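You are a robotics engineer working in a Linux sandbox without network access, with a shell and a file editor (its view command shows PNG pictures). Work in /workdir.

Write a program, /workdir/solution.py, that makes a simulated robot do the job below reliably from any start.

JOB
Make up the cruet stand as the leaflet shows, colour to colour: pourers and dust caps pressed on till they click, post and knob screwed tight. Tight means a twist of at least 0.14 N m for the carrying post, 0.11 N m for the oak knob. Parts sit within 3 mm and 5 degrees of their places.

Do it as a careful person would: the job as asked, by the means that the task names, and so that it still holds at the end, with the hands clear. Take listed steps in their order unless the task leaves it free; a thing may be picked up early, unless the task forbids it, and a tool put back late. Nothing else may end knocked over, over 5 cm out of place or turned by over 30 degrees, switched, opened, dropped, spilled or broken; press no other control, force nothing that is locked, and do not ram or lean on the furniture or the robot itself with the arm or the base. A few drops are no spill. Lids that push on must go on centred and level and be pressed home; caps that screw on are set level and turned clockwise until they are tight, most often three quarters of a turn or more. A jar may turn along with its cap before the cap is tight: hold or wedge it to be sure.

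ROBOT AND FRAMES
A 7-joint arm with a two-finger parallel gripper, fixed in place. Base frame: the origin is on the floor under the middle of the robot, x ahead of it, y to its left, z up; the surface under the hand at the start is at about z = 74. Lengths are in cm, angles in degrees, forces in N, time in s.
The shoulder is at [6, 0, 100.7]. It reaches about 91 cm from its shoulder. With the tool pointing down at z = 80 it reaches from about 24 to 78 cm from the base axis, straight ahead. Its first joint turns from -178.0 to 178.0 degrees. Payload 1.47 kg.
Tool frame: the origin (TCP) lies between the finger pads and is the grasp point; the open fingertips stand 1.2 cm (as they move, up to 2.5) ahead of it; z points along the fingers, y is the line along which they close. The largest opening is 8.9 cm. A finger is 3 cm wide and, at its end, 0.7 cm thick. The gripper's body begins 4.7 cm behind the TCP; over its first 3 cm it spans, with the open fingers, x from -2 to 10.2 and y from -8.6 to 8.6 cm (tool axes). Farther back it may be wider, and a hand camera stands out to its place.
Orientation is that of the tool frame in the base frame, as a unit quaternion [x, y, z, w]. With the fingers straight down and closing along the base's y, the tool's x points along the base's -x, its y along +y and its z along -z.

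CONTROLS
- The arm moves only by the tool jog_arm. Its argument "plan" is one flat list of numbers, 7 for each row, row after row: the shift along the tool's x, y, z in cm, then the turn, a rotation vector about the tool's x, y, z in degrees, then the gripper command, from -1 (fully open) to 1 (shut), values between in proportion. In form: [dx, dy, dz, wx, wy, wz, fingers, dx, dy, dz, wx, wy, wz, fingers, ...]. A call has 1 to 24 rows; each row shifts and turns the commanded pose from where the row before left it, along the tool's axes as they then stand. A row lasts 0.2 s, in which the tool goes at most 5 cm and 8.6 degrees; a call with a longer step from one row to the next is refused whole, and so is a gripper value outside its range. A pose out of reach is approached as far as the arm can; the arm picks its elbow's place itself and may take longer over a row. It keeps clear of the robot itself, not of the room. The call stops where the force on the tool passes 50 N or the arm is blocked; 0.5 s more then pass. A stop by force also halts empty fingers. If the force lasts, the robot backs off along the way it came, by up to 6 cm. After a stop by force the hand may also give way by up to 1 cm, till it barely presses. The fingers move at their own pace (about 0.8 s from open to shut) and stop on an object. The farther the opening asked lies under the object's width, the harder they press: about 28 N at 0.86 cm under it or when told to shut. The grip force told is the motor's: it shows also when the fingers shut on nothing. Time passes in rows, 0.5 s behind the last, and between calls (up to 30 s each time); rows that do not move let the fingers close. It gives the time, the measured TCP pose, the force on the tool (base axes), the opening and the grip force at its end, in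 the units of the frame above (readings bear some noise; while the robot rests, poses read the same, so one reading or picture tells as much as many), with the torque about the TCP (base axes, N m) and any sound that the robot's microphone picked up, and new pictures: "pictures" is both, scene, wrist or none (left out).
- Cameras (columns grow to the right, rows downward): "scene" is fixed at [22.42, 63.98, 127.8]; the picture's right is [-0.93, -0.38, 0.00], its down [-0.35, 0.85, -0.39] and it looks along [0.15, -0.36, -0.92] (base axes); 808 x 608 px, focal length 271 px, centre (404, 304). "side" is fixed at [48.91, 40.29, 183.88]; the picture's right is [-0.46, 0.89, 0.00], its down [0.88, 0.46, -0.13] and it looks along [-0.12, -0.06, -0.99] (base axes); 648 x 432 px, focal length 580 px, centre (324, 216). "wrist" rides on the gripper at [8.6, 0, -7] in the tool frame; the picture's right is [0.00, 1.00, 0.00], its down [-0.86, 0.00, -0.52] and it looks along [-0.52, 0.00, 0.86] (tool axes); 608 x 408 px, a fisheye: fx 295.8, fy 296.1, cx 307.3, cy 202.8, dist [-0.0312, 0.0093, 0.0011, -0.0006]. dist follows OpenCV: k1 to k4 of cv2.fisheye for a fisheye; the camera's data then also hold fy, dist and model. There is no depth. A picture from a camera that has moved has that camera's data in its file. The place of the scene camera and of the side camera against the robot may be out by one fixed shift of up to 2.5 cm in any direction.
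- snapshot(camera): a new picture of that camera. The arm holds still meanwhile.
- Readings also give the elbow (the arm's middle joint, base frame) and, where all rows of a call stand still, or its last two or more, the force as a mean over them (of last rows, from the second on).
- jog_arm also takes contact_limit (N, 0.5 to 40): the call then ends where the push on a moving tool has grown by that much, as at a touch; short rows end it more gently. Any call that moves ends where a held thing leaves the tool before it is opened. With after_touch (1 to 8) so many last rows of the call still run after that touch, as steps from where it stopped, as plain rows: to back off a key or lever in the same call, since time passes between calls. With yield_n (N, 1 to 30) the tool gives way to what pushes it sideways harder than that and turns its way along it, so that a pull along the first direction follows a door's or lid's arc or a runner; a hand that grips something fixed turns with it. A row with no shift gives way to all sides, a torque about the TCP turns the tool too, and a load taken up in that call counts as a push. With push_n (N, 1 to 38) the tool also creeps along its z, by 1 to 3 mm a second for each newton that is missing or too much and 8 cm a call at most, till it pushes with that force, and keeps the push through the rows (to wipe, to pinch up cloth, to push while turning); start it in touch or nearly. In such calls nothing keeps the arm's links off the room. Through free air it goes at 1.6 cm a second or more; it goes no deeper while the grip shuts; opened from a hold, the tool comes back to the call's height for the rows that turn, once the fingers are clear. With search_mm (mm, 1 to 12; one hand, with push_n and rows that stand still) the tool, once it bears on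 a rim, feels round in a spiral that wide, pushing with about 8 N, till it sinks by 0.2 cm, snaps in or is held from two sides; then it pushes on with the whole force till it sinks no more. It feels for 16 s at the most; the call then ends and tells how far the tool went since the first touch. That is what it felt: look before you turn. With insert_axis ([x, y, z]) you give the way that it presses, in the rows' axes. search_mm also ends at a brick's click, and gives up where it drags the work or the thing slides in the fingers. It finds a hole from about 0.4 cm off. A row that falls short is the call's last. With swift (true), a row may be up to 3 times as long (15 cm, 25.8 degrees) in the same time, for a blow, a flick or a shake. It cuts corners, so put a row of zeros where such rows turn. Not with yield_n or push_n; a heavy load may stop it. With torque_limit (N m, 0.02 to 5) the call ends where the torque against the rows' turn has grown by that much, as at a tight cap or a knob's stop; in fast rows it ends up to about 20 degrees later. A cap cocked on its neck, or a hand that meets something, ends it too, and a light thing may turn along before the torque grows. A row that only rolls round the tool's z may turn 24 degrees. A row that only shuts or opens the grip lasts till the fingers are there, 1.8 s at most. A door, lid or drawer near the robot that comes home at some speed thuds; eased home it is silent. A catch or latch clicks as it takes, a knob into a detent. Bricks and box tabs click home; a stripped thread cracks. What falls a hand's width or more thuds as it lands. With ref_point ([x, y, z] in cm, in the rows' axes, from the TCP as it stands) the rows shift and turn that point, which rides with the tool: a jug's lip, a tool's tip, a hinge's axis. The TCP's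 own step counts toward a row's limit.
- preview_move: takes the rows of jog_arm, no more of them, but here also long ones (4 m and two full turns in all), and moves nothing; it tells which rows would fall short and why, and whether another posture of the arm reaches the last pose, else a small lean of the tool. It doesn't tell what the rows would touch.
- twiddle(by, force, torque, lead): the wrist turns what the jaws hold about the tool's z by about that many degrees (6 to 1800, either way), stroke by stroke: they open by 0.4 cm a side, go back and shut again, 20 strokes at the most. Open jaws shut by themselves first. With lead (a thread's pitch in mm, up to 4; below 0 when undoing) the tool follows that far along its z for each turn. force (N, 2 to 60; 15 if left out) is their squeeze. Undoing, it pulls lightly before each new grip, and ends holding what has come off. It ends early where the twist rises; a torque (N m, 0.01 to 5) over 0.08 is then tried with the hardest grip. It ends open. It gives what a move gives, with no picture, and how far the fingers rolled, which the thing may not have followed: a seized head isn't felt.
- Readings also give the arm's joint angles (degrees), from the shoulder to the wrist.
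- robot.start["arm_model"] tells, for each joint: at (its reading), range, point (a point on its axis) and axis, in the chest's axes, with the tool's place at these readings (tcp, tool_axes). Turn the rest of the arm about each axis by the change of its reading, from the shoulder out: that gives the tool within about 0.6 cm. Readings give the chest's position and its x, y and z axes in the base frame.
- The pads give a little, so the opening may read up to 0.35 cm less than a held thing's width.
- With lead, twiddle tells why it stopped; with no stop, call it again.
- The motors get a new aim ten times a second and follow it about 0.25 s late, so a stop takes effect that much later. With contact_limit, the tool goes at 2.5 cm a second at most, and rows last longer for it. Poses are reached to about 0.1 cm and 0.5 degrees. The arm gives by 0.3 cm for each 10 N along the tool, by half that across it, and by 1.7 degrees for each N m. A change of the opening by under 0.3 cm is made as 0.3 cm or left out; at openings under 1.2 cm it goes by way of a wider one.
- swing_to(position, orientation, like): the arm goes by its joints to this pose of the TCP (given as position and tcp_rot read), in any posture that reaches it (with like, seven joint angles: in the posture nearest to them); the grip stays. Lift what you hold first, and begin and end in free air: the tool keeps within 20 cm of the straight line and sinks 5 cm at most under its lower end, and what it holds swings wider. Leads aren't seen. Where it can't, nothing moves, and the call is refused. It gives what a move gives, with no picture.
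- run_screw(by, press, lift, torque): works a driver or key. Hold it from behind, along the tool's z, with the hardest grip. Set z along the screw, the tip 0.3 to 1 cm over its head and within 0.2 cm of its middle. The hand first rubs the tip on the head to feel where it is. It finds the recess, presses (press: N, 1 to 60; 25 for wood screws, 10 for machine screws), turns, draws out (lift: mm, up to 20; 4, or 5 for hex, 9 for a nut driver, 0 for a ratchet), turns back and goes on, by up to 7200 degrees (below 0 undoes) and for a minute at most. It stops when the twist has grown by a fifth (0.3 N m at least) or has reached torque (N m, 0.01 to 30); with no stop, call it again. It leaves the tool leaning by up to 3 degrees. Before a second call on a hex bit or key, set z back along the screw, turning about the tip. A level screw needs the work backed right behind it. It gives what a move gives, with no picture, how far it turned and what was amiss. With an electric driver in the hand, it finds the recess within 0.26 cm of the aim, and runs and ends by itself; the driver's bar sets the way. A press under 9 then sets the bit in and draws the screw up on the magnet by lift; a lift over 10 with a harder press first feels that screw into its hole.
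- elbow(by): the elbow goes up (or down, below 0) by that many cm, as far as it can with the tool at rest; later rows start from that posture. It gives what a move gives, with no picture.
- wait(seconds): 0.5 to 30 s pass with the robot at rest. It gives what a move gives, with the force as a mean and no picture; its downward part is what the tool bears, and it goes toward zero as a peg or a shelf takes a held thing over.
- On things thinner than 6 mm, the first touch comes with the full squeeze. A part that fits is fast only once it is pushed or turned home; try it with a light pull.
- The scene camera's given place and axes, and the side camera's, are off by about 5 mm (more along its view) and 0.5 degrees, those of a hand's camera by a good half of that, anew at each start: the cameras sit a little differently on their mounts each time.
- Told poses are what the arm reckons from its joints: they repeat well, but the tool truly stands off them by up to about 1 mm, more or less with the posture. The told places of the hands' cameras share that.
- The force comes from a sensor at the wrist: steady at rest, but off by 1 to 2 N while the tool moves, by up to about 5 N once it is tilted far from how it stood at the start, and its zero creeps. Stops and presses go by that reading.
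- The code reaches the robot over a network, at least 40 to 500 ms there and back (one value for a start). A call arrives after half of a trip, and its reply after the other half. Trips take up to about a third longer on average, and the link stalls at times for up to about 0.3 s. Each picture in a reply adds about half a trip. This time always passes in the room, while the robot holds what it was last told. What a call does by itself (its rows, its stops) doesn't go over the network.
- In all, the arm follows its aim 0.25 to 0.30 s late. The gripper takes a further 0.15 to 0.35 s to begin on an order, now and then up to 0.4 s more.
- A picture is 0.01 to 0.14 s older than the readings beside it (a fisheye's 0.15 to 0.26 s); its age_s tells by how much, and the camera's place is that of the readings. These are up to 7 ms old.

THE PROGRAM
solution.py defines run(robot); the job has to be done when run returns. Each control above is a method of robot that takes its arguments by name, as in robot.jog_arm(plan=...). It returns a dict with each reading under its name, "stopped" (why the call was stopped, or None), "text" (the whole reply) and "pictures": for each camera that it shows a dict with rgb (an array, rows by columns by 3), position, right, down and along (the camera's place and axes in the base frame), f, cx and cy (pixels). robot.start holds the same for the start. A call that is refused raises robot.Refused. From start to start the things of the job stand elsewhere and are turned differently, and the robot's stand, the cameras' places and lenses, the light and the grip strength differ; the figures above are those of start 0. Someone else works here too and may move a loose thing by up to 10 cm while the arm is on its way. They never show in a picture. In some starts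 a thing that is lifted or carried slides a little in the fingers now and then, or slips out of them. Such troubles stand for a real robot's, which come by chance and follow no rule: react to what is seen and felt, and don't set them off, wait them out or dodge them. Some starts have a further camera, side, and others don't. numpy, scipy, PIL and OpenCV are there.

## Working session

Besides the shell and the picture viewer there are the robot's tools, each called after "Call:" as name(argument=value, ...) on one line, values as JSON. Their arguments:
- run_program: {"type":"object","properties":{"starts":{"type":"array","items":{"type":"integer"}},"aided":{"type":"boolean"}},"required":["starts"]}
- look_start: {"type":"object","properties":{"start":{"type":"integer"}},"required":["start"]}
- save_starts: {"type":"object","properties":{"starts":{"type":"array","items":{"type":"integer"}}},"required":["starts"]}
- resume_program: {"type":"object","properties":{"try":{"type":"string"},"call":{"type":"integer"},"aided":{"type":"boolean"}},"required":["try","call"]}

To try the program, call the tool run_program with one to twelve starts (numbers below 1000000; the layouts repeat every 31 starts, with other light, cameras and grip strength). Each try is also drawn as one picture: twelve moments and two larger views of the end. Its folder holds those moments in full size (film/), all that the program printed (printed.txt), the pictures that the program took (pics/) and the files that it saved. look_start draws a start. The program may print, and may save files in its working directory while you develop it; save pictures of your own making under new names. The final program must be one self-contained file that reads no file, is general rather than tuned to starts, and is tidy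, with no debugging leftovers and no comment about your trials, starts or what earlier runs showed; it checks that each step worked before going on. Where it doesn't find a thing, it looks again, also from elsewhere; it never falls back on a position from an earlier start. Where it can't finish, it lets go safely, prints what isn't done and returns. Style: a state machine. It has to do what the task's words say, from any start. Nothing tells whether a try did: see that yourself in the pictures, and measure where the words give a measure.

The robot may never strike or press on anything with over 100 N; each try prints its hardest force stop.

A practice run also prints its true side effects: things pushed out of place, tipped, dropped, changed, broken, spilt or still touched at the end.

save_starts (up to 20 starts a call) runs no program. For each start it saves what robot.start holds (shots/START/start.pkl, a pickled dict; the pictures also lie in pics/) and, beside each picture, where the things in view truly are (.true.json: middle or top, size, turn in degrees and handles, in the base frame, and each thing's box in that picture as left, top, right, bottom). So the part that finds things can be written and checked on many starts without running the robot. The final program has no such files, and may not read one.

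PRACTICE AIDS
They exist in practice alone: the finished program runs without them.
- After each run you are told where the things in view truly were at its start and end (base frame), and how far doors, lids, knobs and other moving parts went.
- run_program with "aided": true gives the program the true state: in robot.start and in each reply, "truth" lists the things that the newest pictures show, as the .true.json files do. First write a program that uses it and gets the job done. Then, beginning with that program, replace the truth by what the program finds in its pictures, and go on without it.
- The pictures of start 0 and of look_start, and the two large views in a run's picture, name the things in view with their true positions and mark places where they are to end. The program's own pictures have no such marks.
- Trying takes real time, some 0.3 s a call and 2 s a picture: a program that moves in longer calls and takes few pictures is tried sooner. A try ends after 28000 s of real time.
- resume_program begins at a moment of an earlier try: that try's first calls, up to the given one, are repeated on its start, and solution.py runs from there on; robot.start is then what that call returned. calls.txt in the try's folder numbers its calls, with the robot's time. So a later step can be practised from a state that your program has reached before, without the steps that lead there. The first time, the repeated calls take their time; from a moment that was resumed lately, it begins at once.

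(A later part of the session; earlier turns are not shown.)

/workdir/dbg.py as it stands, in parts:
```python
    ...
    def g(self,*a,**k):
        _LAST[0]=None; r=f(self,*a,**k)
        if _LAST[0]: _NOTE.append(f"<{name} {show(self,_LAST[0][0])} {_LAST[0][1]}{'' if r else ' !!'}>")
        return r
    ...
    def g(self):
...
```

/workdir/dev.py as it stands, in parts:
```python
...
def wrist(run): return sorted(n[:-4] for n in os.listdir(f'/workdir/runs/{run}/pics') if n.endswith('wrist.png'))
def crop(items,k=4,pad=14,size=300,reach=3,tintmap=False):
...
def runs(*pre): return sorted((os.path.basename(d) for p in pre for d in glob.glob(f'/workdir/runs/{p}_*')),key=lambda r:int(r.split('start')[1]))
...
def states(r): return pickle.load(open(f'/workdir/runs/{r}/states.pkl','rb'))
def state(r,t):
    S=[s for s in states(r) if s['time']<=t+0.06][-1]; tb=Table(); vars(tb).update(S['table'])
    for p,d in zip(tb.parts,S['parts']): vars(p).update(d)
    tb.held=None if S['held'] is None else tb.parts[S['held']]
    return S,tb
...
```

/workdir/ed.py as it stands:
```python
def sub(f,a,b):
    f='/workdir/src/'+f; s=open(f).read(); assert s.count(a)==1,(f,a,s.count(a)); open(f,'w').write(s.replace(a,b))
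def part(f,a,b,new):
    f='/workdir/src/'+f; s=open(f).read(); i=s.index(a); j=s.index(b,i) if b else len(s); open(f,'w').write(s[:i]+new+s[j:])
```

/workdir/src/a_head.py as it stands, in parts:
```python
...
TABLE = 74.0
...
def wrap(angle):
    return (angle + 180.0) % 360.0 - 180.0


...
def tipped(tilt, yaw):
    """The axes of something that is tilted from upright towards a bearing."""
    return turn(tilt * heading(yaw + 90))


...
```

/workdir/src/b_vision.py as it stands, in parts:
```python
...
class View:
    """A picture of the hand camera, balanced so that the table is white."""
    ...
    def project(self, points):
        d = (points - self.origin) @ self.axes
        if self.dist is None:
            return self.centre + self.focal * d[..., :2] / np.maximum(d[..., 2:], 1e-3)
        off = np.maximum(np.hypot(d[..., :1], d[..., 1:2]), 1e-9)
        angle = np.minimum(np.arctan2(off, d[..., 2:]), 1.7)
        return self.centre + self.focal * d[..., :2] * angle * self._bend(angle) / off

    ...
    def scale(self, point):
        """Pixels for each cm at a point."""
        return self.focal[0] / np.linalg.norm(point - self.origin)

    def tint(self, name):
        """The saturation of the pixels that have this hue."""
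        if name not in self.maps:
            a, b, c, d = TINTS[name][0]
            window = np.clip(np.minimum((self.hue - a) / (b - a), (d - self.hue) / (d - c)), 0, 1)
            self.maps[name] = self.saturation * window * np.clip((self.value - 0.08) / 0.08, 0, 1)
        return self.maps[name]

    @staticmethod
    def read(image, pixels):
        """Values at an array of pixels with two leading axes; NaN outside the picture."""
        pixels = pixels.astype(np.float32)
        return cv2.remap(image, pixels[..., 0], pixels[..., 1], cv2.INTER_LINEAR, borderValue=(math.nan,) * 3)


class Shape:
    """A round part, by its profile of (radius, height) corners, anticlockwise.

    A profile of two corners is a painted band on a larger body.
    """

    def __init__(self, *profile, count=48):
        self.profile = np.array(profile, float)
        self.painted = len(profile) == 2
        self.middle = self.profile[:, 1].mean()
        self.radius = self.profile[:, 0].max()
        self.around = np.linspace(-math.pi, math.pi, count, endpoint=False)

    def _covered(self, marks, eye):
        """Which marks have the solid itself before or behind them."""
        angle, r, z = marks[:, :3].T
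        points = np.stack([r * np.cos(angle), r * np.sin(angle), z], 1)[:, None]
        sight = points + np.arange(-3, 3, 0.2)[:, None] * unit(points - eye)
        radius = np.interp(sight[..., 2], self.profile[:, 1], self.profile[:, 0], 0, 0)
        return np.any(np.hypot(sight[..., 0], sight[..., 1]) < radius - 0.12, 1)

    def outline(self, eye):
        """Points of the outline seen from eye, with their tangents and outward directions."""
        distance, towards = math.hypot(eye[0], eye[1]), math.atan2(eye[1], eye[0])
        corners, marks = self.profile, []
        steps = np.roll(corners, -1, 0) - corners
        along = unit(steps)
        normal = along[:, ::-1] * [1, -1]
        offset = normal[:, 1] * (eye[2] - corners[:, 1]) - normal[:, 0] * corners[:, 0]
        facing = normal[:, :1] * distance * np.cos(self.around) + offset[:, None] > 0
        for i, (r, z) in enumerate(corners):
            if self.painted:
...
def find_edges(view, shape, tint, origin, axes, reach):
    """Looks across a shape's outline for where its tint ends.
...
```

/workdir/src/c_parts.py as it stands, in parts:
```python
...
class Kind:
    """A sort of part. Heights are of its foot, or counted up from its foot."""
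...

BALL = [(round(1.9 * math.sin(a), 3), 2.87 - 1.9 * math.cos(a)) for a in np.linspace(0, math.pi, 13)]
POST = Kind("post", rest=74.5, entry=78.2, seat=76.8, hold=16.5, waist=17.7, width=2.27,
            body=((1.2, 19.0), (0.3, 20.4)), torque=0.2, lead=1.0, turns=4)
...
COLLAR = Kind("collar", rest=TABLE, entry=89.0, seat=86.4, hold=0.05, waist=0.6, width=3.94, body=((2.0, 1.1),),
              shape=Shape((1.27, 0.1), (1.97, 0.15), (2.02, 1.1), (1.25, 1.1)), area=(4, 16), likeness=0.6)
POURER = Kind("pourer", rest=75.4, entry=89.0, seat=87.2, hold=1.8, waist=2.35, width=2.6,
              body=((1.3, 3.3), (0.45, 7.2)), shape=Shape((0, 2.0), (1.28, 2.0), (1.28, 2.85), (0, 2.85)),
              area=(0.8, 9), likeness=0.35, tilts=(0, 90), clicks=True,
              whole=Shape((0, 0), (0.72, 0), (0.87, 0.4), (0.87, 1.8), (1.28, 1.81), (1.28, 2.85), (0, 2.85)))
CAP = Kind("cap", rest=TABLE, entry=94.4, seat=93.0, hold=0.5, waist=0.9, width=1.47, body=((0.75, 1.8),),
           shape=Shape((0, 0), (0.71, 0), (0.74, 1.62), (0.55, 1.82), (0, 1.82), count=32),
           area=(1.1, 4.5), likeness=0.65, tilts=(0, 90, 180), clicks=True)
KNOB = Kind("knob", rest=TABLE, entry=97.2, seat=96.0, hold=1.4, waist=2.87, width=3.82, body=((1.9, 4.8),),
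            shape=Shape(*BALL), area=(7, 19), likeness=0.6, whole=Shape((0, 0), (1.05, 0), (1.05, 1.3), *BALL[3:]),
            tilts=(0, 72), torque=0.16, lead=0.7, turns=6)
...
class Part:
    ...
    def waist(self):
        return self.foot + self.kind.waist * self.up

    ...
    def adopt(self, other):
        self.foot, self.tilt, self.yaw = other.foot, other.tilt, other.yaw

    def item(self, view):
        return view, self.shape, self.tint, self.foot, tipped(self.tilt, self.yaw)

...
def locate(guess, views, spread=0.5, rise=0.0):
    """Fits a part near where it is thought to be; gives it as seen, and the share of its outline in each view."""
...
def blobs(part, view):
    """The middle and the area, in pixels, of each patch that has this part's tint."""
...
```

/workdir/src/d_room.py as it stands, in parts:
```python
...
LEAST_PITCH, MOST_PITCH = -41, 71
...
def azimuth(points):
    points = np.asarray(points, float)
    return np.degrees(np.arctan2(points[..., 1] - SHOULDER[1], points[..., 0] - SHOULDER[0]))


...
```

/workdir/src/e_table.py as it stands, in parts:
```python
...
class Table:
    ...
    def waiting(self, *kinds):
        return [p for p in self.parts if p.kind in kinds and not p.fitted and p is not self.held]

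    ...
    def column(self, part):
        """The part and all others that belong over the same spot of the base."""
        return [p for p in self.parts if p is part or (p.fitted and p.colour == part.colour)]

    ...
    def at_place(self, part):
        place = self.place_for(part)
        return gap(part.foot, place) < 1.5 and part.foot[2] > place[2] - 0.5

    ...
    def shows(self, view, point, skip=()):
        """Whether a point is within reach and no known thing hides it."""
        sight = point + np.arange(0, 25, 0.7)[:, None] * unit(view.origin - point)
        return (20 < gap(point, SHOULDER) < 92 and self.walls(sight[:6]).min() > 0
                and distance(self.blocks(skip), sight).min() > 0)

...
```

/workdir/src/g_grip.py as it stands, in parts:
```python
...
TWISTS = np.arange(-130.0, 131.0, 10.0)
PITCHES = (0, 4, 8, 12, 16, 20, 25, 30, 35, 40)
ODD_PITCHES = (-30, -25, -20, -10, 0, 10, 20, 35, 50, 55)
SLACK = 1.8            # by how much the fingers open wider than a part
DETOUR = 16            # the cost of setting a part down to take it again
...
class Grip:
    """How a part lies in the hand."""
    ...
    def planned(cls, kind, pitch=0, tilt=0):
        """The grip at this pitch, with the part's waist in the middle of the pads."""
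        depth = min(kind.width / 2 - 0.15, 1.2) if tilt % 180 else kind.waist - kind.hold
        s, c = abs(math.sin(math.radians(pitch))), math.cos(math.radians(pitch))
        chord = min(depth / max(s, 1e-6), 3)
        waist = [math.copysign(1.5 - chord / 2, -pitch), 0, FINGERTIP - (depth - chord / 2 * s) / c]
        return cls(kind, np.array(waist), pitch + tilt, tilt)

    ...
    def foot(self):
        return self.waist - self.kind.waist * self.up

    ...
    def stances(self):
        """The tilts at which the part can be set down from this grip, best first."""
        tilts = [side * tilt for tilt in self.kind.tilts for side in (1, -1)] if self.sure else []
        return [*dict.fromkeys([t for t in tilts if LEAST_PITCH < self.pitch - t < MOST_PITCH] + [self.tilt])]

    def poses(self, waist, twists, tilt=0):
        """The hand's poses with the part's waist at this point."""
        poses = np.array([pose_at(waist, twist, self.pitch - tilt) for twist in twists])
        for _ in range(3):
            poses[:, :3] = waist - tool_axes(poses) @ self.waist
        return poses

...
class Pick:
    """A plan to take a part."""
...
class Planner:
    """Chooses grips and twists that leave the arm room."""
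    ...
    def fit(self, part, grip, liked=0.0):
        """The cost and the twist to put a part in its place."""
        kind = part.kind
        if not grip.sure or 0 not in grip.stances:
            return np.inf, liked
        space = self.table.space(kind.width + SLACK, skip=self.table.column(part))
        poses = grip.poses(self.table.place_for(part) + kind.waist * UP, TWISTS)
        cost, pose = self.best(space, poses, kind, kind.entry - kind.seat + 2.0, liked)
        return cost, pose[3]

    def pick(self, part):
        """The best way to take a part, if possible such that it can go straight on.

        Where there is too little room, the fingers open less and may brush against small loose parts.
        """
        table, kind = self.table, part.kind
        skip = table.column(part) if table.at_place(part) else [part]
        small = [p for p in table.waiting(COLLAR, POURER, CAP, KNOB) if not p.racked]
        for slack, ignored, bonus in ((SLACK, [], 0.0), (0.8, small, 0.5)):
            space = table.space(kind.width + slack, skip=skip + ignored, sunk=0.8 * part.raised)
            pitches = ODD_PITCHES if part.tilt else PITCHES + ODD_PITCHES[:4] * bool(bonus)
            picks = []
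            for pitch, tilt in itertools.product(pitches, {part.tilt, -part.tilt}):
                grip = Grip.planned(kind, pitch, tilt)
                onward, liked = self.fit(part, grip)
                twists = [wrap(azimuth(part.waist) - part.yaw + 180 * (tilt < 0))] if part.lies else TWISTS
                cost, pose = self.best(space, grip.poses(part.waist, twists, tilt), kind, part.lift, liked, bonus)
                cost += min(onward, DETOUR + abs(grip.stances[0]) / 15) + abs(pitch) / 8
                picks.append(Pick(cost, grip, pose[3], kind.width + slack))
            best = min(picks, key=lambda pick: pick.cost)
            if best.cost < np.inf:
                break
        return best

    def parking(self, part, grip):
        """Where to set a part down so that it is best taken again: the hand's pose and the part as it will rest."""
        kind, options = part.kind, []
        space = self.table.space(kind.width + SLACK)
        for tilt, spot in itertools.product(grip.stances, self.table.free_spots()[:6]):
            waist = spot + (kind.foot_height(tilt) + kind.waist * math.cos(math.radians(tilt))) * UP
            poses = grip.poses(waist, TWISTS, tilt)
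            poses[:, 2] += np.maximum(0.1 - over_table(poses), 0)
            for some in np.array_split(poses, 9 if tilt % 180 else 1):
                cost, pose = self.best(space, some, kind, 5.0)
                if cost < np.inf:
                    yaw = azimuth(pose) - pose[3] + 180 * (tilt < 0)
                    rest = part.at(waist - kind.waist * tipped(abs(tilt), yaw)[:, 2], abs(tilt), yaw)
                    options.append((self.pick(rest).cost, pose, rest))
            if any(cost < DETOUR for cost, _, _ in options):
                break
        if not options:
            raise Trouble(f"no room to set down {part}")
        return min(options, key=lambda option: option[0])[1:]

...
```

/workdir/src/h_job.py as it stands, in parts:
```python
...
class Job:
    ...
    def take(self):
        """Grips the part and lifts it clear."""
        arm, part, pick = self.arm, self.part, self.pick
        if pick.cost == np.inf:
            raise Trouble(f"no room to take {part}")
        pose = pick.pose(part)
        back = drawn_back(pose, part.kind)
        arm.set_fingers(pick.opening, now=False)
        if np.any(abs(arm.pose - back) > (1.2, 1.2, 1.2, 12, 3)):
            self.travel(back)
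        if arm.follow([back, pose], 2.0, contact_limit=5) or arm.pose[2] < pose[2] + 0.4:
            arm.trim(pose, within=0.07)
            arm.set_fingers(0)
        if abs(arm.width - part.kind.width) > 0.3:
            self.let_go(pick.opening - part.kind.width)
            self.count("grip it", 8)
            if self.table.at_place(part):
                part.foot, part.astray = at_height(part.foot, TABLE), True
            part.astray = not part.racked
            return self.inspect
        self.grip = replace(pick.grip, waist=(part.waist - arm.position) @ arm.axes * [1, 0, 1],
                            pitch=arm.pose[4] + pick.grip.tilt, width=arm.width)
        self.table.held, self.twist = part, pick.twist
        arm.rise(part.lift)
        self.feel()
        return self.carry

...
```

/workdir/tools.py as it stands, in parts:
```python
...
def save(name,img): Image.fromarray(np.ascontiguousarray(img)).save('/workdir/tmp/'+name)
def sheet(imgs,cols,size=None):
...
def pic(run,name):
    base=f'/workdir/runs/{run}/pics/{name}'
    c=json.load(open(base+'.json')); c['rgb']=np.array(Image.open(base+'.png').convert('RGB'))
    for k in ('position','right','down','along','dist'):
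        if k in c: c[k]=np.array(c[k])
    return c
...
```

```bash
cd /workdir; cat tools.py | head -60; ls runs/024_start26/pics | tail -30; cat runs/024_start26/calls.txt | awk '$2>940 && $2<1012' | cut -c1-150
```

```text
import pickle, json, glob, numpy as np, cv2
from PIL import Image
def load(s):
    return pickle.load(open(f'/workdir/shots/{s}/start.pkl','rb'))
def truth(s):
    out=[]
    for f in glob.glob(f'/workdir/shots/{s}/pics/*.true.json'):
        for t in json.load(open(f))['things']:
            if not any(t['name']==o['name'] and t['centre']==o['centre'] for o in out): out.append(t)
    return out
def save(name,img): Image.fromarray(np.ascontiguousarray(img)).save('/workdir/tmp/'+name)
def sheet(imgs,cols,size=None):
    if size is None: size=(max(i.shape[1] for i in imgs),max(i.shape[0] for i in imgs))
    rows=(len(imgs)+cols-1)//cols
    S=np.zeros((rows*size[1],cols*size[0],3),np.uint8)
    for k,i in enumerate(imgs):
        f=min(size[0]/i.shape[1],size[1]/i.shape[0])
        j=cv2.resize(i,(int(i.shape[1]*f),int(i.shape[0]*f)),interpolation=cv2.INTER_AREA if f<1 else cv2.INTER_CUBIC)
        S[(k//cols)*size[1]:(k//cols)*size[1]+j.shape[0],(k%cols)*size[0]:(k%cols)*size[0]+j.shape[1]]=j
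    return S
def proj(cam,P):
    P=np.asarray(P,float); d=P-np.asarray(cam['position'])
    x=d@np.asarray(cam['right']); y=d@np.asarray(cam['down']); z=d@np.asarray(cam['along'])
    if cam.get('model')=='fisheye':
        r=np.hypot(x,y); th=np.arctan2(r,z); k=cam['dist']
        td=th*(1+k[0]*th**2+k[1]*th**4+k[2]*th**6+k[3]*th**8); s=td/np.maximum(r,1e-9)
        return np.stack([cam['cx']+cam['f']*x*s,cam['cy']+cam['fy']*y*s],-1)
    z=np.where(z>1e-3,z,1e-3)
    return np.stack([cam['cx']+cam['f']*x/z,cam['cy']+cam['f']*y/z],-1)
def ortho(cam,c,ang,w,h,res,z=74):
    u,v=np.meshgrid((np.arange(w)-w/2)*res,(h/2-np.arange(h))*res)
    ca,sa=np.cos(ang),np.sin(ang)
    P=np.stack([c[0]+ca*u-sa*v,c[1]+sa*u+ca*v,np.full_like(u,z)],-1)
    q=proj(cam,P).astype(np.float32)
    return cv2.remap(cam['rgb'],q[...,0],q[...,1],cv2.INTER_CUBIC)
def pic(run,name):
    base=f'/workdir/runs/{run}/pics/{name}'
    c=json.load(open(base+'.json')); c['rgb']=np.array(Image.open(base+'.png').convert('RGB'))
    for k in ('position','right','down','along','dist'):
        if k in c: c[k]=np.array(c[k])
    return c
def label(im,t):
    im=im.copy(); cv2.putText(im,str(t),(5,20),0,0.6,(255,0,255),2); return im
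def elevation(cam,c,z0,z1,w,res,grid=1.0):
    """picture on the vertical plane through c that faces the camera, with a grid"""
    d=np.array(c[:2])-cam['position'][:2]; d/=np.linalg.norm(d); t=np.array([-d[1],d[0]])
    u,v=np.meshgrid(np.arange(-w,w,res),np.arange(z1,z0,-res))
    P=np.stack([c[0]-t[0]*u,c[1]-t[1]*u,v],-1)
    q=proj(cam,P).astype(np.float32)
    im=cv2.remap(cam['rgb'],q[...,0],q[...,1],cv2.INTER_CUBIC)
    for z in np.arange(np.ceil(z0),z1,grid):
        y=min(int((z1-z)/res),im.shape[0]-1); im[y,::4]=(255,0,255); cv2.putText(im,f'{z:.0f}',(2,y-2),0,0.45,(0,0,255),1)
    for x in np.arange(-np.floor(w),w,grid):
        xx=min(int((x+w)/res),im.shape[1]-1); im[::4,xx]=(255,0,255)
    return im
def ray(cam,uv):
    uv=np.asarray(uv,float)
    x=(uv[...,0]-cam['cx'])/cam['f']; y=(uv[...,1]-cam['cy'])/cam.get('fy',cam['f'])
    if cam.get('model')=='fisheye':
        td=np.hypot(x,y); th=td.copy(); k=cam['dist']
467_wrist.json
467_wrist.png
469_wrist.json
469_wrist.png
470_wrist.json
470_wrist.png
471_wrist.json
471_wrist.png
472_wrist.json
472_wrist.png
475_wrist.json
475_wrist.png
476_wrist.json
476_wrist.png
477_wrist.json
477_wrist.png
478_wrist.json
478_wrist.png
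479_wrist.json
479_wrist.png
480_wrist.json
480_wrist.png
482_wrist.json
482_wrist.png
483_wrist.json
483_wrist.png
485_wrist.json
485_wrist.png
486_wrist.json
486_wrist.png
339 940.4 s jog_arm
340 941.7 s jog_arm
341 943.2 s jog_arm
342 944.9 s jog_arm
343 947.1 s jog_arm
344 949.3 s swing_to
345 954.7 s jog_arm
346 958.6 s jog_arm
347 962.5 s jog_arm
348 966.5 s jog_arm
349 972.0 s jog_arm
350 973.3 s swing_to
351 976.6 s jog_arm
352 979.0 s jog_arm
353 981.0 s jog_arm
354 983.6 s jog_arm
355 986.0 s jog_arm
356 988.2 s jog_arm
357 995.8 s jog_arm
358 997.1 s jog_arm
359 1001.0 s jog_arm
360 1004.9 s jog_arm
361 1008.9 s jog_arm
```

```bash
cd /workdir; cat > tmp/k1.py <<'E'
from dev import *
r='024_start26'
S,tb=state(r,988.2); fix=S['arm']['fix']
p=tb.parts[-1]; print(p.foot,p.tilt,p.yaw)
names=[n for n in wrist(r) if 345<=int(n[:3])<=363]; print(names)
ims=[]
for n in names:
    v=View(pic(r,n),fix); q=v.project(p.waist)
    seen,f=locate(p,[v],0.5); print(n,q.round(),f.round(2),np.linalg.norm(v.origin-p.waist).round(), [(b[0].round(),round(b[1]/v.scale(p.waist)**2,1)) for b in blobs(p,v) if np.linalg.norm(b[0]-q)<100], tb.shows(v,p.waist,[p]))
    if int(n[:3])>=357: ims+= [np.clip(v.rgb*200,0,255).astype(np.uint8)]
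save('a.png',sheet(ims[:4],2))
E
PYTHONPATH=. python tmp/k1.py
```

```text
Traceback (most recent call last):
  File "/workdir/tmp/k1.py", line 1, in <module>
    from dev import *
  File "/workdir/dev.py", line 2, in <module>
    from tools import *
  File "/workdir/tools.py", line 1, in <module>
    import pickle, json, glob, numpy as np, cv2
ModuleNotFoundError: No module named 'cv2'
```

View /workdir/tmp/a.png

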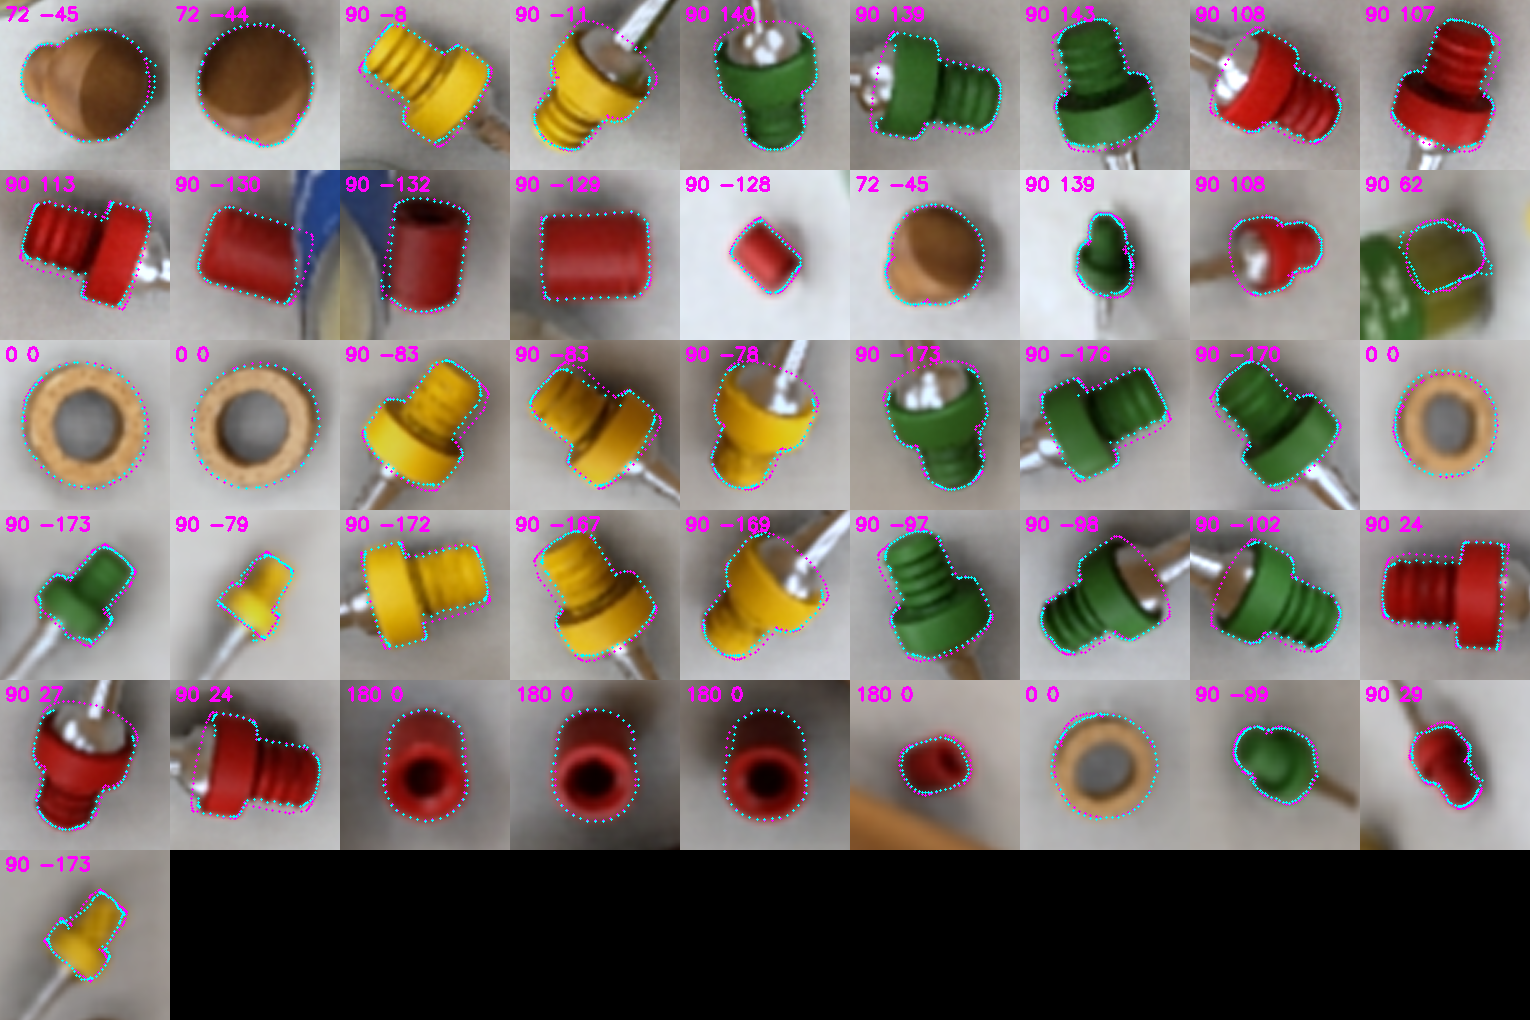

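```bash
cd /workdir; echo $PYTHONPATH; cat > p <<'E'
#!/bin/bash
cd /workdir; PYTHONPATH=/workdir:$PYTHONPATH python "$@"
E
chmod +x p; ./p tmp/k1.py
```

```text
[42.95636312 31.22664107 75.02312123] 72 192.5069771137461
['347_wrist', '348_wrist', '349_wrist', '351_wrist', '352_wrist', '356_wrist']
347_wrist [90. 88.] [0.] 23.0 [(array([27., 89.]), np.float64(12.7)), (array([ 55., 103.]), np.float64(0.1)), (array([  1., 106.]), np.float64(0.1))] True
348_wrist [222. 298.] [0.] 28.0 [(array([176., 266.]), np.float64(1.4)), (array([223., 347.]), np.float64(78.9)), (array([158., 370.]), np.float64(0.4))] True
349_wrist [446. 272.] [0.06] 27.0 [(array([511., 211.]), np.float64(0.2))] True
351_wrist [512.  22.] [0.] 22.0 [] True
352_wrist [338. 339.] [0.] 27.0 [(array([241., 342.]), np.float64(0.2)), (array([347., 377.]), np.float64(17.5))] True
356_wrist [545. 173.] [0.] 49.0 [] TrueTraceback (most recent call last):
  File "/workdir/tmp/k1.py", line 11, in <module>
    save('a.png',sheet(ims[:4],2))
                 ~~~~~^^^^^^^^^^^
  File "/workdir/tools.py", line 13, in sheet
    if size is None: size=(max(i.shape[1] for i in imgs),max(i.shape[0] for i in imgs))
                           ~~~^^^^^^^^^^^^^^^^^^^^^^^^^^
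ValueError: max() iterable argument is empty
```

View /workdir/tmp/a.png

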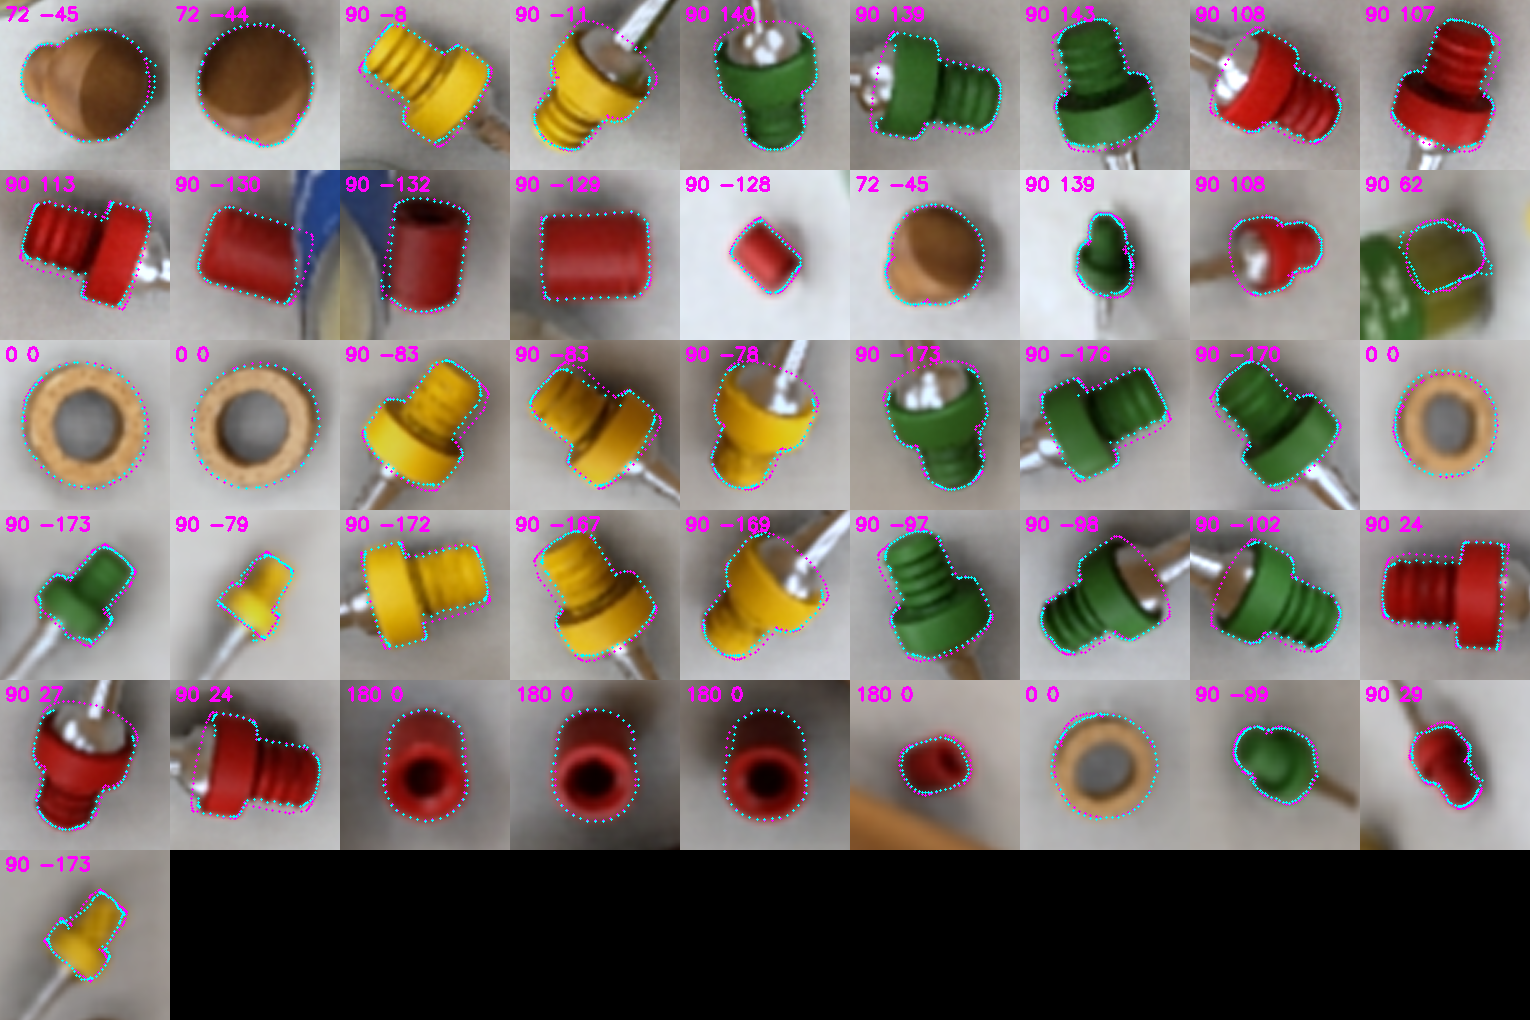

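```bash
cd /workdir; sed -i 's/345<=int(n\[:3\])<=363/475<=int(n[:3])<=490/; s/>=357/>=482/' tmp/k1.py; rm tmp/a.png; ./p tmp/k1.py
```

```text
[42.95636312 31.22664107 75.02312123] 72 192.5069771137461
['475_wrist', '476_wrist', '477_wrist', '478_wrist', '479_wrist', '480_wrist', '482_wrist', '483_wrist', '485_wrist', '486_wrist']
475_wrist [478. 272.] [0.94] 52.0 [(array([480., 271.]), np.float64(13.7)), (array([493., 341.]), np.float64(0.6)), (array([500., 349.]), np.float64(0.5))] True
476_wrist [497. 380.] [0.01] 64.0 [(array([587., 348.]), np.float64(66.9)), (array([488., 363.]), np.float64(31.1)), (array([500., 349.]), np.float64(0.8)), (array([524., 367.]), np.float64(9.6)), (array([546., 370.]), np.float64(0.6)), (array([542., 380.]), np.float64(0.6)), (array([486., 381.]), np.float64(2.2)), (array([425., 388.]), np.float64(0.8)), (array([552., 405.]), np.float64(2.0))] True
477_wrist [518. 242.] [0.94] 61.0 [(array([544., 308.]), np.float64(591.0)), (array([519., 242.]), np.float64(13.3))] True
478_wrist [462. 111.] [0.97] 47.0 [(array([463., 110.]), np.float64(13.6))] True
479_wrist [287.  61.] [0.75] 42.0 [(array([288.,  58.]), np.float64(13.5))] True
480_wrist [343. 217.] [0.69] 43.0 [(array([345., 213.]), np.float64(13.0))] True
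482_wrist [309. 144.] [0.71] 19.0 [(array([310., 149.]), np.float64(12.6))] True
483_wrist [310. 145.] [0.62] 19.0 [(array([318., 142.]), np.float64(12.7))] True
485_wrist [314. 145.] [0.55] 19.0 [(array([313., 134.]), np.float64(13.1)), (array([393., 161.]), np.float64(0.1)), (array([404., 161.]), np.float64(0.1))] True
486_wrist [314. 144.] [0.56] 19.0 [(array([303., 141.]), np.float64(12.9))] True
```

View /workdir/tmp/a.png

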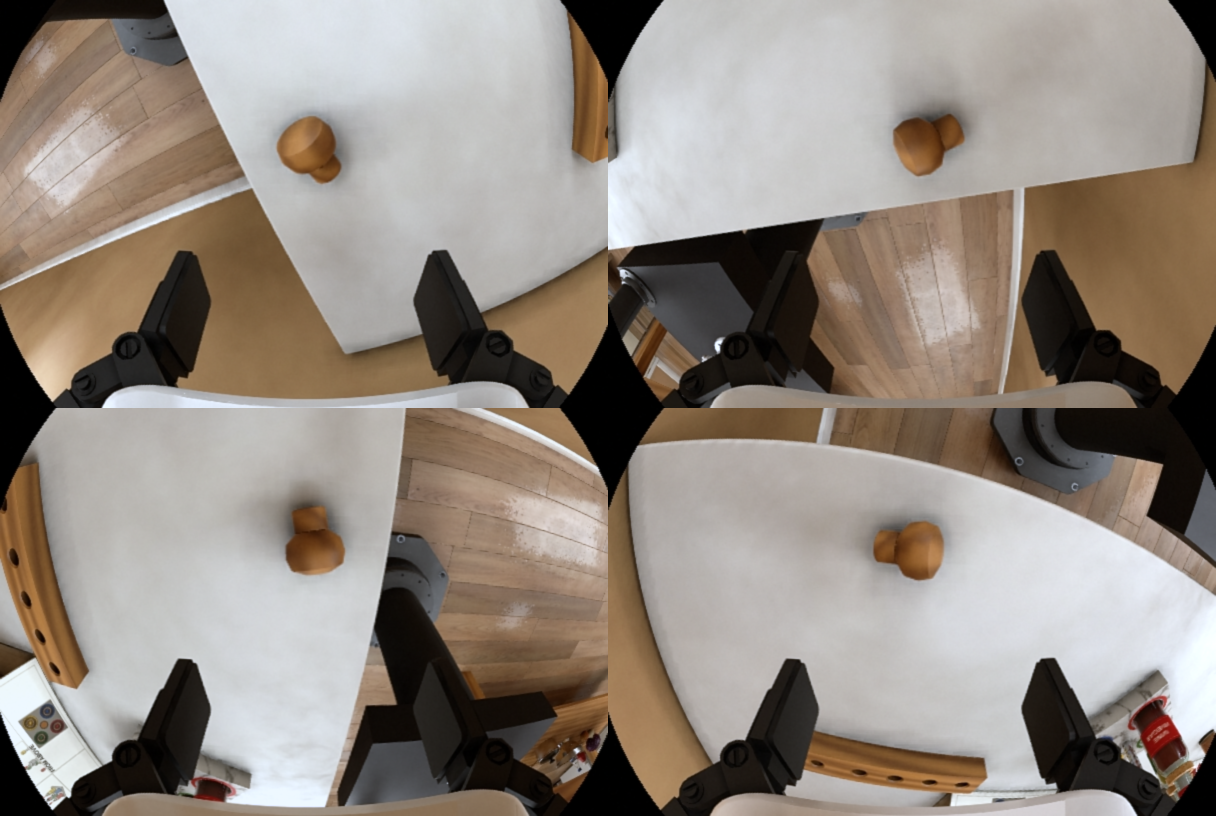

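```bash
cd /workdir; cat > tmp/k2.py <<'E'
from dev import *
r='024_start26'
S,tb=state(r,988.2); fix=S['arm']['fix']
p=tb.parts[-1]
V=[View(pic(r,n),fix) for n in ['482_wrist','483_wrist','485_wrist','486_wrist']]
seen,f=locate(p,V,0.5); print(f,seen.foot,seen.yaw)
save('a.png',sheet([crop([seen.item(v)],size=380,pad=8) for v in V],4))
E
./p tmp/k2.py
```

```text
[0.46813314 0.43102872 0.39793406 0.51760006] [43.03169835 31.11739849 75.02312123] 192.27974140117573
```

View /workdir/tmp/a.png

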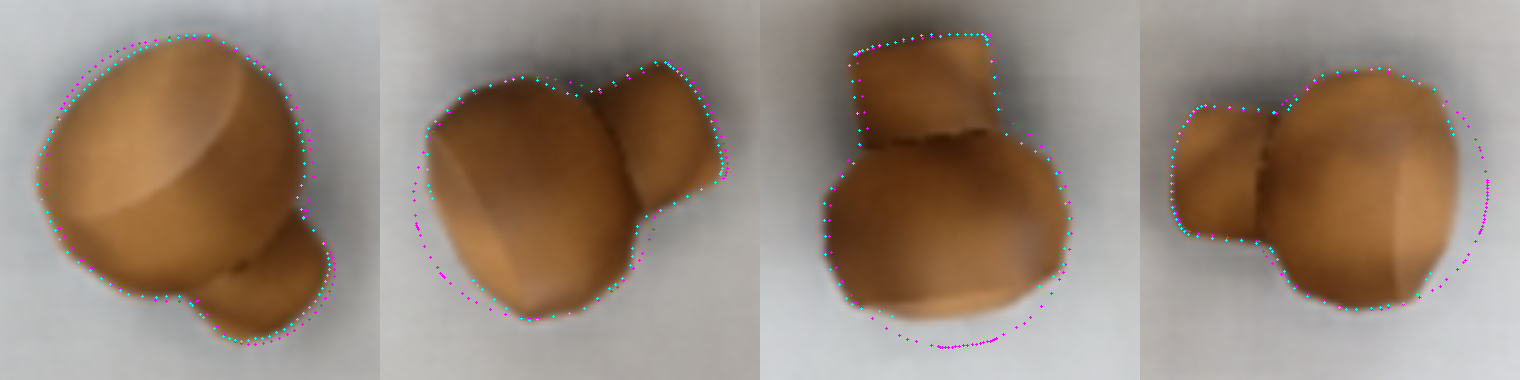

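```bash
cd /workdir; cat > tmp/k3.py <<'E'
from dev import *
from scipy.optimize import minimize
r='024_start26'
S,tb=state(r,988.2); fix=S['arm']['fix']
p=tb.parts[-1]
V=[View(pic(r,n),fix) for n in ['482_wrist','483_wrist','485_wrist','486_wrist']]
def prof(x): return [(0,0),(x[0],0),(x[0],x[1]),(x[2],x[3]),(x[4],x[5]),(x[6],x[7]),(x[8],x[9]),(0,x[10])]
def items(x):
    sh=Shape(*prof(x)); return [(v,sh,'wood',x[11:14],tipped(x[14]*20,x[15]*20)) for v in V]
def cost(x):
    c=0
    for it in items(x):
        pts,n,e,t=find_edges(*it,4)
        m=np.sum((it[0].project(pts@it[4].T+it[3])-e)*n,1); c+=np.mean(np.where(t,np.minimum(m*m,4),4))
    return c/4
x=np.array([1.05,1.35,1.65,1.9,1.9,2.8,1.7,3.7,1.0,4.1,4.3,43.03,31.12,75.02,72/20,192/20])
for k in range(3):
    res=minimize(cost,x,method='Nelder-Mead',options=dict(maxfev=900,initial_simplex=np.vstack([x,x+0.1*np.eye(16)]),adaptive=True)); x=res.x
    print(res.fun,np.round(prof(x),2).tolist(),x[11:14].round(2),x[14:]*20)
save('a.png',sheet([crop([it],size=380,pad=8) for it in items(x)],4))
E
time ./p tmp/k3.py
```

```text
0.686813200436605 [[0.0, 0.0], [1.08, 0.0], [1.08, 1.4], [1.68, 2.02], [1.93, 2.81], [1.72, 3.78], [0.95, 4.12], [0.0, 4.33]] [42.96 31.12 74.94] [ 70.33246043 192.74972335]
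0.6795061016190909 [[0.0, 0.0], [1.08, 0.0], [1.08, 1.4], [1.69, 2.03], [1.93, 2.85], [1.72, 3.78], [0.95, 4.12], [0.0, 4.33]] [42.96 31.12 74.94] [ 70.3306348  192.76091919]
0.6756353620435519 [[0.0, 0.0], [1.08, 0.0], [1.08, 1.41], [1.69, 2.03], [1.93, 2.87], [1.72, 3.78], [0.96, 4.12], [0.0, 4.33]] [42.96 31.12 74.94] [ 70.33481786 192.75463569]
real	0m19.631s
user	0m19.647s
sys	0m0.133s
```

View /workdir/tmp/a.png

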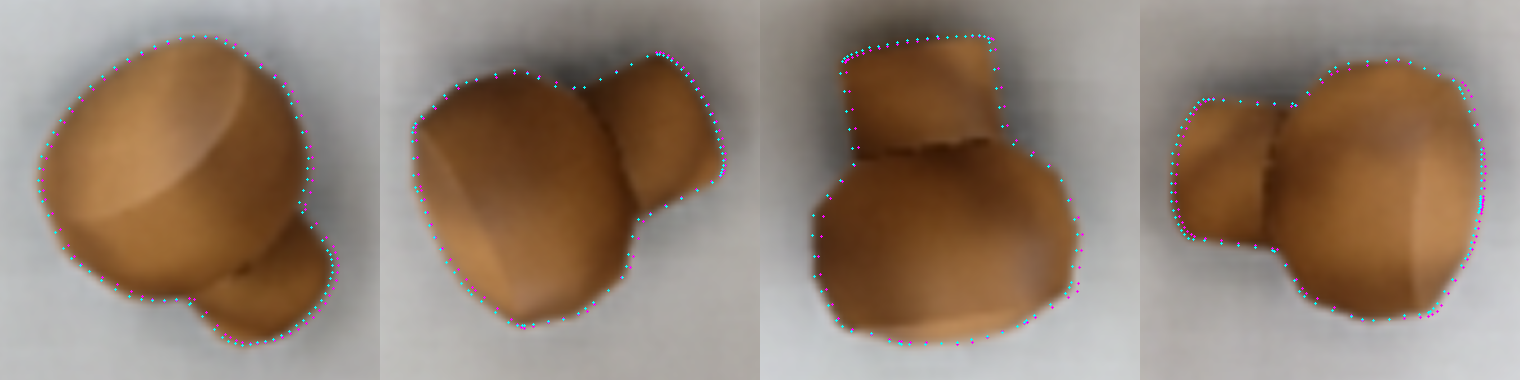

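```bash
cd /workdir; cat > tmp/k4.py <<'E'
from dev import *
NEW=Shape((0,0),(1.08,0),(1.08,1.4),(1.69,2.03),(1.92,2.87),(1.72,3.78),(0.96,4.12),(0,4.33))
K2=replace(KNOB,shape=NEW,whole=None)
for r in runs('022','023','024'):
    SS=states(r); S,tb=state(r,SS[0]['time']); fix=S['arm']['fix']; p=tb.parts[-1]
    if p.foot is None: continue
    V=[View(pic(r,n),fix) for n in wrist(r)[1:40]]
    out=[]
    for k in (KNOB,K2):
        q=replace(p,kind=k); R=[locate(q,[v]) for v in V]
        good=[(s.foot[:2],f[0],np.linalg.norm(v.origin-s.foot)) for (s,f),v in zip(R,V) if f[0]>0.4]
        A=np.array([g[0] for g in good]); out.append(f'{len(good)} share {np.median([g[1] for g in good]):.2f} near {[round(float(g[1]),2) for g in good if g[2]<35][:4]} mean {np.median(A,0).round(2)} sd {A.std(0).round(2)}')
    print(r,*out,sep='\n   ')
E
time ./p tmp/k4.py
```

```text
Traceback (most recent call last):
  File "/workdir/tmp/k4.py", line 10, in <module>
    q=replace(p,kind=k); R=[locate(q,[v]) for v in V]
                            ~~~~~~^^^^^^^
  File "/workdir/src/c_parts.py", line 192, in locate
    values, found = settle(lambda p: [*map(posed(p).item, views)], [*guess.waist, guess.yaw],
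                    ~~~~~~^^^^^^^^^^^^^^^^^^^^^^^^^^^^^^^^^^^^^^^^^^^^^^^^^^^^^^^^^^^^^^^^^^^
  File "/workdir/src/b_vision.py", line 187, in settle
    edges = [find_edges(*item, reach) for item in scene(values)]
             ~~~~~~~~~~^^^^^^^^^^^^^^
  File "/workdir/src/b_vision.py", line 158, in find_edges
    values = across(view.tint(tint), offsets)
                    ~~~~~~~~~^^^^^^
  File "/workdir/src/b_vision.py", line 76, in tint
    a, b, c, d = TINTS[name][0]
                 ~~~~~^^^^^^
KeyError: None

real	0m2.431s
user	0m2.378s
sys	0m0.247s
```

```bash
cd /workdir; sed -i 's/q=replace(p,kind=k);/q=replace(p,kind=k,colour="wood");/' tmp/k4.py; time ./p tmp/k4.py
```

```text
023_start3
   33 share 0.80 near [0.43, 0.44, 0.6, 0.79] mean [43.23 28.39] sd [0.04 0.06]
   33 share 0.95 near [0.45, 0.65, 0.86, 0.96] mean [43.23 28.4 ] sd [0.03 0.05]
024_start3
   33 share 0.83 near [0.43, 0.44, 0.61, 0.83] mean [43.22 28.41] sd [0.04 0.06]
   31 share 0.96 near [0.5, 0.65, 0.83, 0.96] mean [43.22 28.42] sd [0.04 0.04]
023_start8
   24 share 0.79 near [0.76, 0.76, 0.76, 0.88] mean [ 0.07 36.36] sd [0.07 0.04]
   25 share 0.95 near [0.93, 0.95, 0.92, 0.95] mean [ 0.05 36.32] sd [0.13 0.05]
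024_start8
   24 share 0.80 near [0.78, 0.74, 0.81, 0.86] mean [ 0.05 36.36] sd [0.07 0.05]
   24 share 0.94 near [0.94, 0.96, 0.94, 0.91] mean [ 0.06 36.34] sd [0.06 0.04]
022_start12
   21 share 0.77 near [0.91, 0.97] mean [46.45 67.86] sd [0.05 0.08]
   22 share 0.96 near [0.89, 0.89] mean [46.44 67.9 ] sd [0.04 0.05]
022_start17
   27 share 0.86 near [0.78, 0.75, 0.81, 0.87] mean [-9.6  58.85] sd [0.08 0.05]
   28 share 0.93 near [0.92, 0.93, 0.9, 0.93] mean [-9.59 58.84] sd [0.09 0.04]
022_start22
   27 share 0.83 near [0.86, 0.87, 0.81, 0.81] mean [23.46 47.52] sd [0.11 0.03]
   28 share 0.94 near [0.54, 0.56, 0.94, 0.93] mean [23.45 47.52] sd [0.11 0.02]
023_start22
   24 share 0.80 near [0.84, 0.84, 0.83, 0.8] mean [23.45 47.53] sd [0.16 0.05]
   26 share 0.95 near [0.52, 0.54, 0.94, 0.94] mean [23.47 47.53] sd [0.14 0.05]
024_start22
   25 share 0.83 near [0.86, 0.84, 0.84, 0.79] mean [23.46 47.53] sd [0.15 0.07]
   26 share 0.95 near [0.5, 0.54, 0.94, 0.95] mean [23.45 47.53] sd [0.12 0.05]
022_start26
   23 share 0.76 near [0.92, 0.86] mean [-27.83  49.54] sd [0.1  0.08]
   23 share 0.96 near [0.95, 0.96] mean [-27.91  49.52] sd [0.08 0.07]
023_start26
   24 share 0.75 near [0.88, 0.89] mean [-27.87  49.52] sd [0.09 0.04]
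   24 share 0.96 near [0.94, 0.96] mean [-27.97  49.49] sd [0.08 0.05]
024_start26
   23 share 0.76 near [0.89, 0.88] mean [-27.87  49.5 ] sd [0.09 0.03]
   23 share 0.96 near [0.95, 0.96] mean [-27.97  49.48] sd [0.09 0.04]
real	0m22.455s
user	0m21.656s
sys	0m0.908s
```

```bash
cd /workdir; cat > tmp/e1.py <<'E'
from ed import *
sub('c_parts.py','BALL = [(round(1.9 * math.sin(a), 3), 2.87 - 1.9 * math.cos(a)) for a in np.linspace(0, math.pi, 13)]\n','')
part('c_parts.py','KNOB = Kind(','RACK = ','''KNOB = Kind("knob", rest=TABLE, entry=97.2, seat=96.0, hold=1.4, waist=2.87, width=3.82, body=((1.9, 4.33),),
            shape=Shape((0, 0), (1.08, 0), (1.08, 1.4), (1.69, 2.03), (1.92, 2.87), (1.72, 3.78), (0.96, 4.12), (0, 4.33)),
            area=(7, 19), likeness=0.6, tilts=(0, 71, 180), torque=0.16, lead=0.7, turns=6)
''')
sub('g_grip.py','ODD_PITCHES = (-30, -25, -20, -10, 0, 10, 20, 35, 50, 55)\n','ODD_PITCHES = (-30, -25, -20, -10, 0, 10, 20, 35, 50, 60)     # from end to end of what the table allows\n')
sub('g_grip.py','return cls(kind, np.array(waist), pitch + tilt, tilt)','return cls(kind, np.array(waist), pitch + tilt, tilt, kind.width)')
sub('g_grip.py','''        return [*dict.fromkeys([t for t in tilts if LEAST_PITCH < self.pitch - t < MOST_PITCH] + [self.tilt])]''',
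'''        tilts = [t for t in tilts if ODD_PITCHES[0] - 2 < self.pitch - t < ODD_PITCHES[-1] + 2]
        return [*dict.fromkeys(tilts + [self.tilt])]''')
sub('g_grip.py','if not grip.sure or 0 not in grip.stances:','if not (grip.sure and LEAST_PITCH < grip.pitch < MOST_PITCH):')
part('g_grip.py','    def pick(self, part):','    def parking','''    @staticmethod
    def grips(part, cramped):
        """The grips to choose from, each with the twists that suit it."""
        kind = part.kind
        pitches = ODD_PITCHES if part.tilt else PITCHES + ODD_PITCHES[:4] * cramped
        for pitch, tilt in itertools.product(pitches, {part.tilt, -part.tilt}):
            grip = Grip.planned(kind, pitch, tilt)
            across = azimuth(part.waist) - part.yaw + 180 * (tilt < 0)
            yield grip, [wrap(across)] if part.lies else TWISTS
            for edge in (-1.1, 1.1) if cramped and not pitch and kind in (CAP, KNOB) else ():
                grip = replace(grip, waist=np.array([edge, *grip.waist[1:]]))
                yield grip, [wrap(across)] if part.lies else TWISTS
                if part.lies:
                    yield replace(grip, width=kind.length, sure=False), [wrap(across + 90)]

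    def pick(self, part):
        """The best way to take a part, if possible such that it can go straight on.

        Where there is too little room, the fingers open less, may brush against small loose parts,
        and may take the part with their edges or by its ends.
        """
        table = self.table
        skip = table.column(part) if table.at_place(part) else [part]
        small = [p for p in table.waiting(COLLAR, POURER, CAP, KNOB) if not p.racked]
        for slack, ignored, bonus in ((SLACK, [], 0.0), (0.8, small, 0.5)):
            picks = []
            for grip, twists in self.grips(part, cramped=bonus > 0):
                space = table.space(grip.width + slack, skip=skip + ignored, sunk=0.8 * part.raised)
                onward, liked = self.fit(part, grip)
                cost, pose = self.best(space, grip.poses(part.waist, twists, grip.tilt), part.kind, part.lift, liked, bonus)
                cost += min(onward, DETOUR + abs(grip.stances[0]) / 5) + abs(pose[4]) / 8
                picks.append(Pick(cost, grip, pose[3], grip.width + slack))
            best = min(picks, key=lambda pick: pick.cost)
            if best.cost < np.inf:
                break
        return best

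''')
sub('h_job.py','if abs(arm.width - part.kind.width) > 0.3:','if abs(arm.width - pick.grip.width) > 0.3:')
E
./p tmp/e1.py; cat > tmp/k5.py <<'E'
from dev import *
for r,t in (('024_start22',1185.1),('024_start8',1451.5),('024_start26',988.2)):
    S,tb=state(r,t); p=tb.parts[S['part']]; pl=Planner(tb)
    if p.kind is KNOB: p.tilt=71
    for k in range(4):
        pk=pl.pick(p); print(r,p,p.foot.round(1),p.tilt,round(p.yaw),'cost',round(pk.cost,1),pk.grip.waist.round(2),pk.grip.pitch,pk.grip.tilt,pk.grip.sure,pk.twist)
        if pk.cost==np.inf or pl.fit(p,pk.grip)[0]<np.inf: break
        tb.held=p; pose,rest=pl.parking(p,pk.grip); tb.held=None; p.adopt(rest); print('   park',pose.round(1))
E
./p tmp/k5.py; grep -h 'slipped>' runs/0{0,1}*/log.txt runs/020*/log.txt runs/022*/log.txt | awk '{print $2,$3}' | sort | uniq -c; ls runs | cut -c1-3 | uniq -c | tr '\n' ' '
```

```text
024_start22 cap (green) [37.9 54.5 74.7] 90 275 cost 37.2 [1.1  0.   1.92] -90 -90 True -35.47852412747258
   park [  35.8   44.9   76.6 -110.     0. ]
024_start22 cap (green) [33.9 45.3 74.7] 90 346 cost 5.8 [0.64 0.   2.19] 70 90 True 71.10682751689524
024_start8 cap (red) [35.5 42.7 75.8] 180 0 cost 39.0 [1.1  0.   2.27] 150 180 True 0.0
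   park [34.  40.7 76.6  0.  60. ]
024_start8 cap (red) [34.9 42.  74.7] 90 55 cost 5.6 [0.64 0.   2.19] 70 90 True 0.0
024_start26 knob [43.  31.2 75. ] 71 193 cost 7.6 [-0.45  0.    1.77] -36 -71 True 29.2604048435293
      1 slipped>park pourer
      1 003       1 004       1 005       1 006       6 007       3 008       8 009       1 010       1 011       1 012       2 013       6 014       1 015       1 016       1 017       1 018      12 019      12 020       4 021       4 022       4 023       4 024 
```

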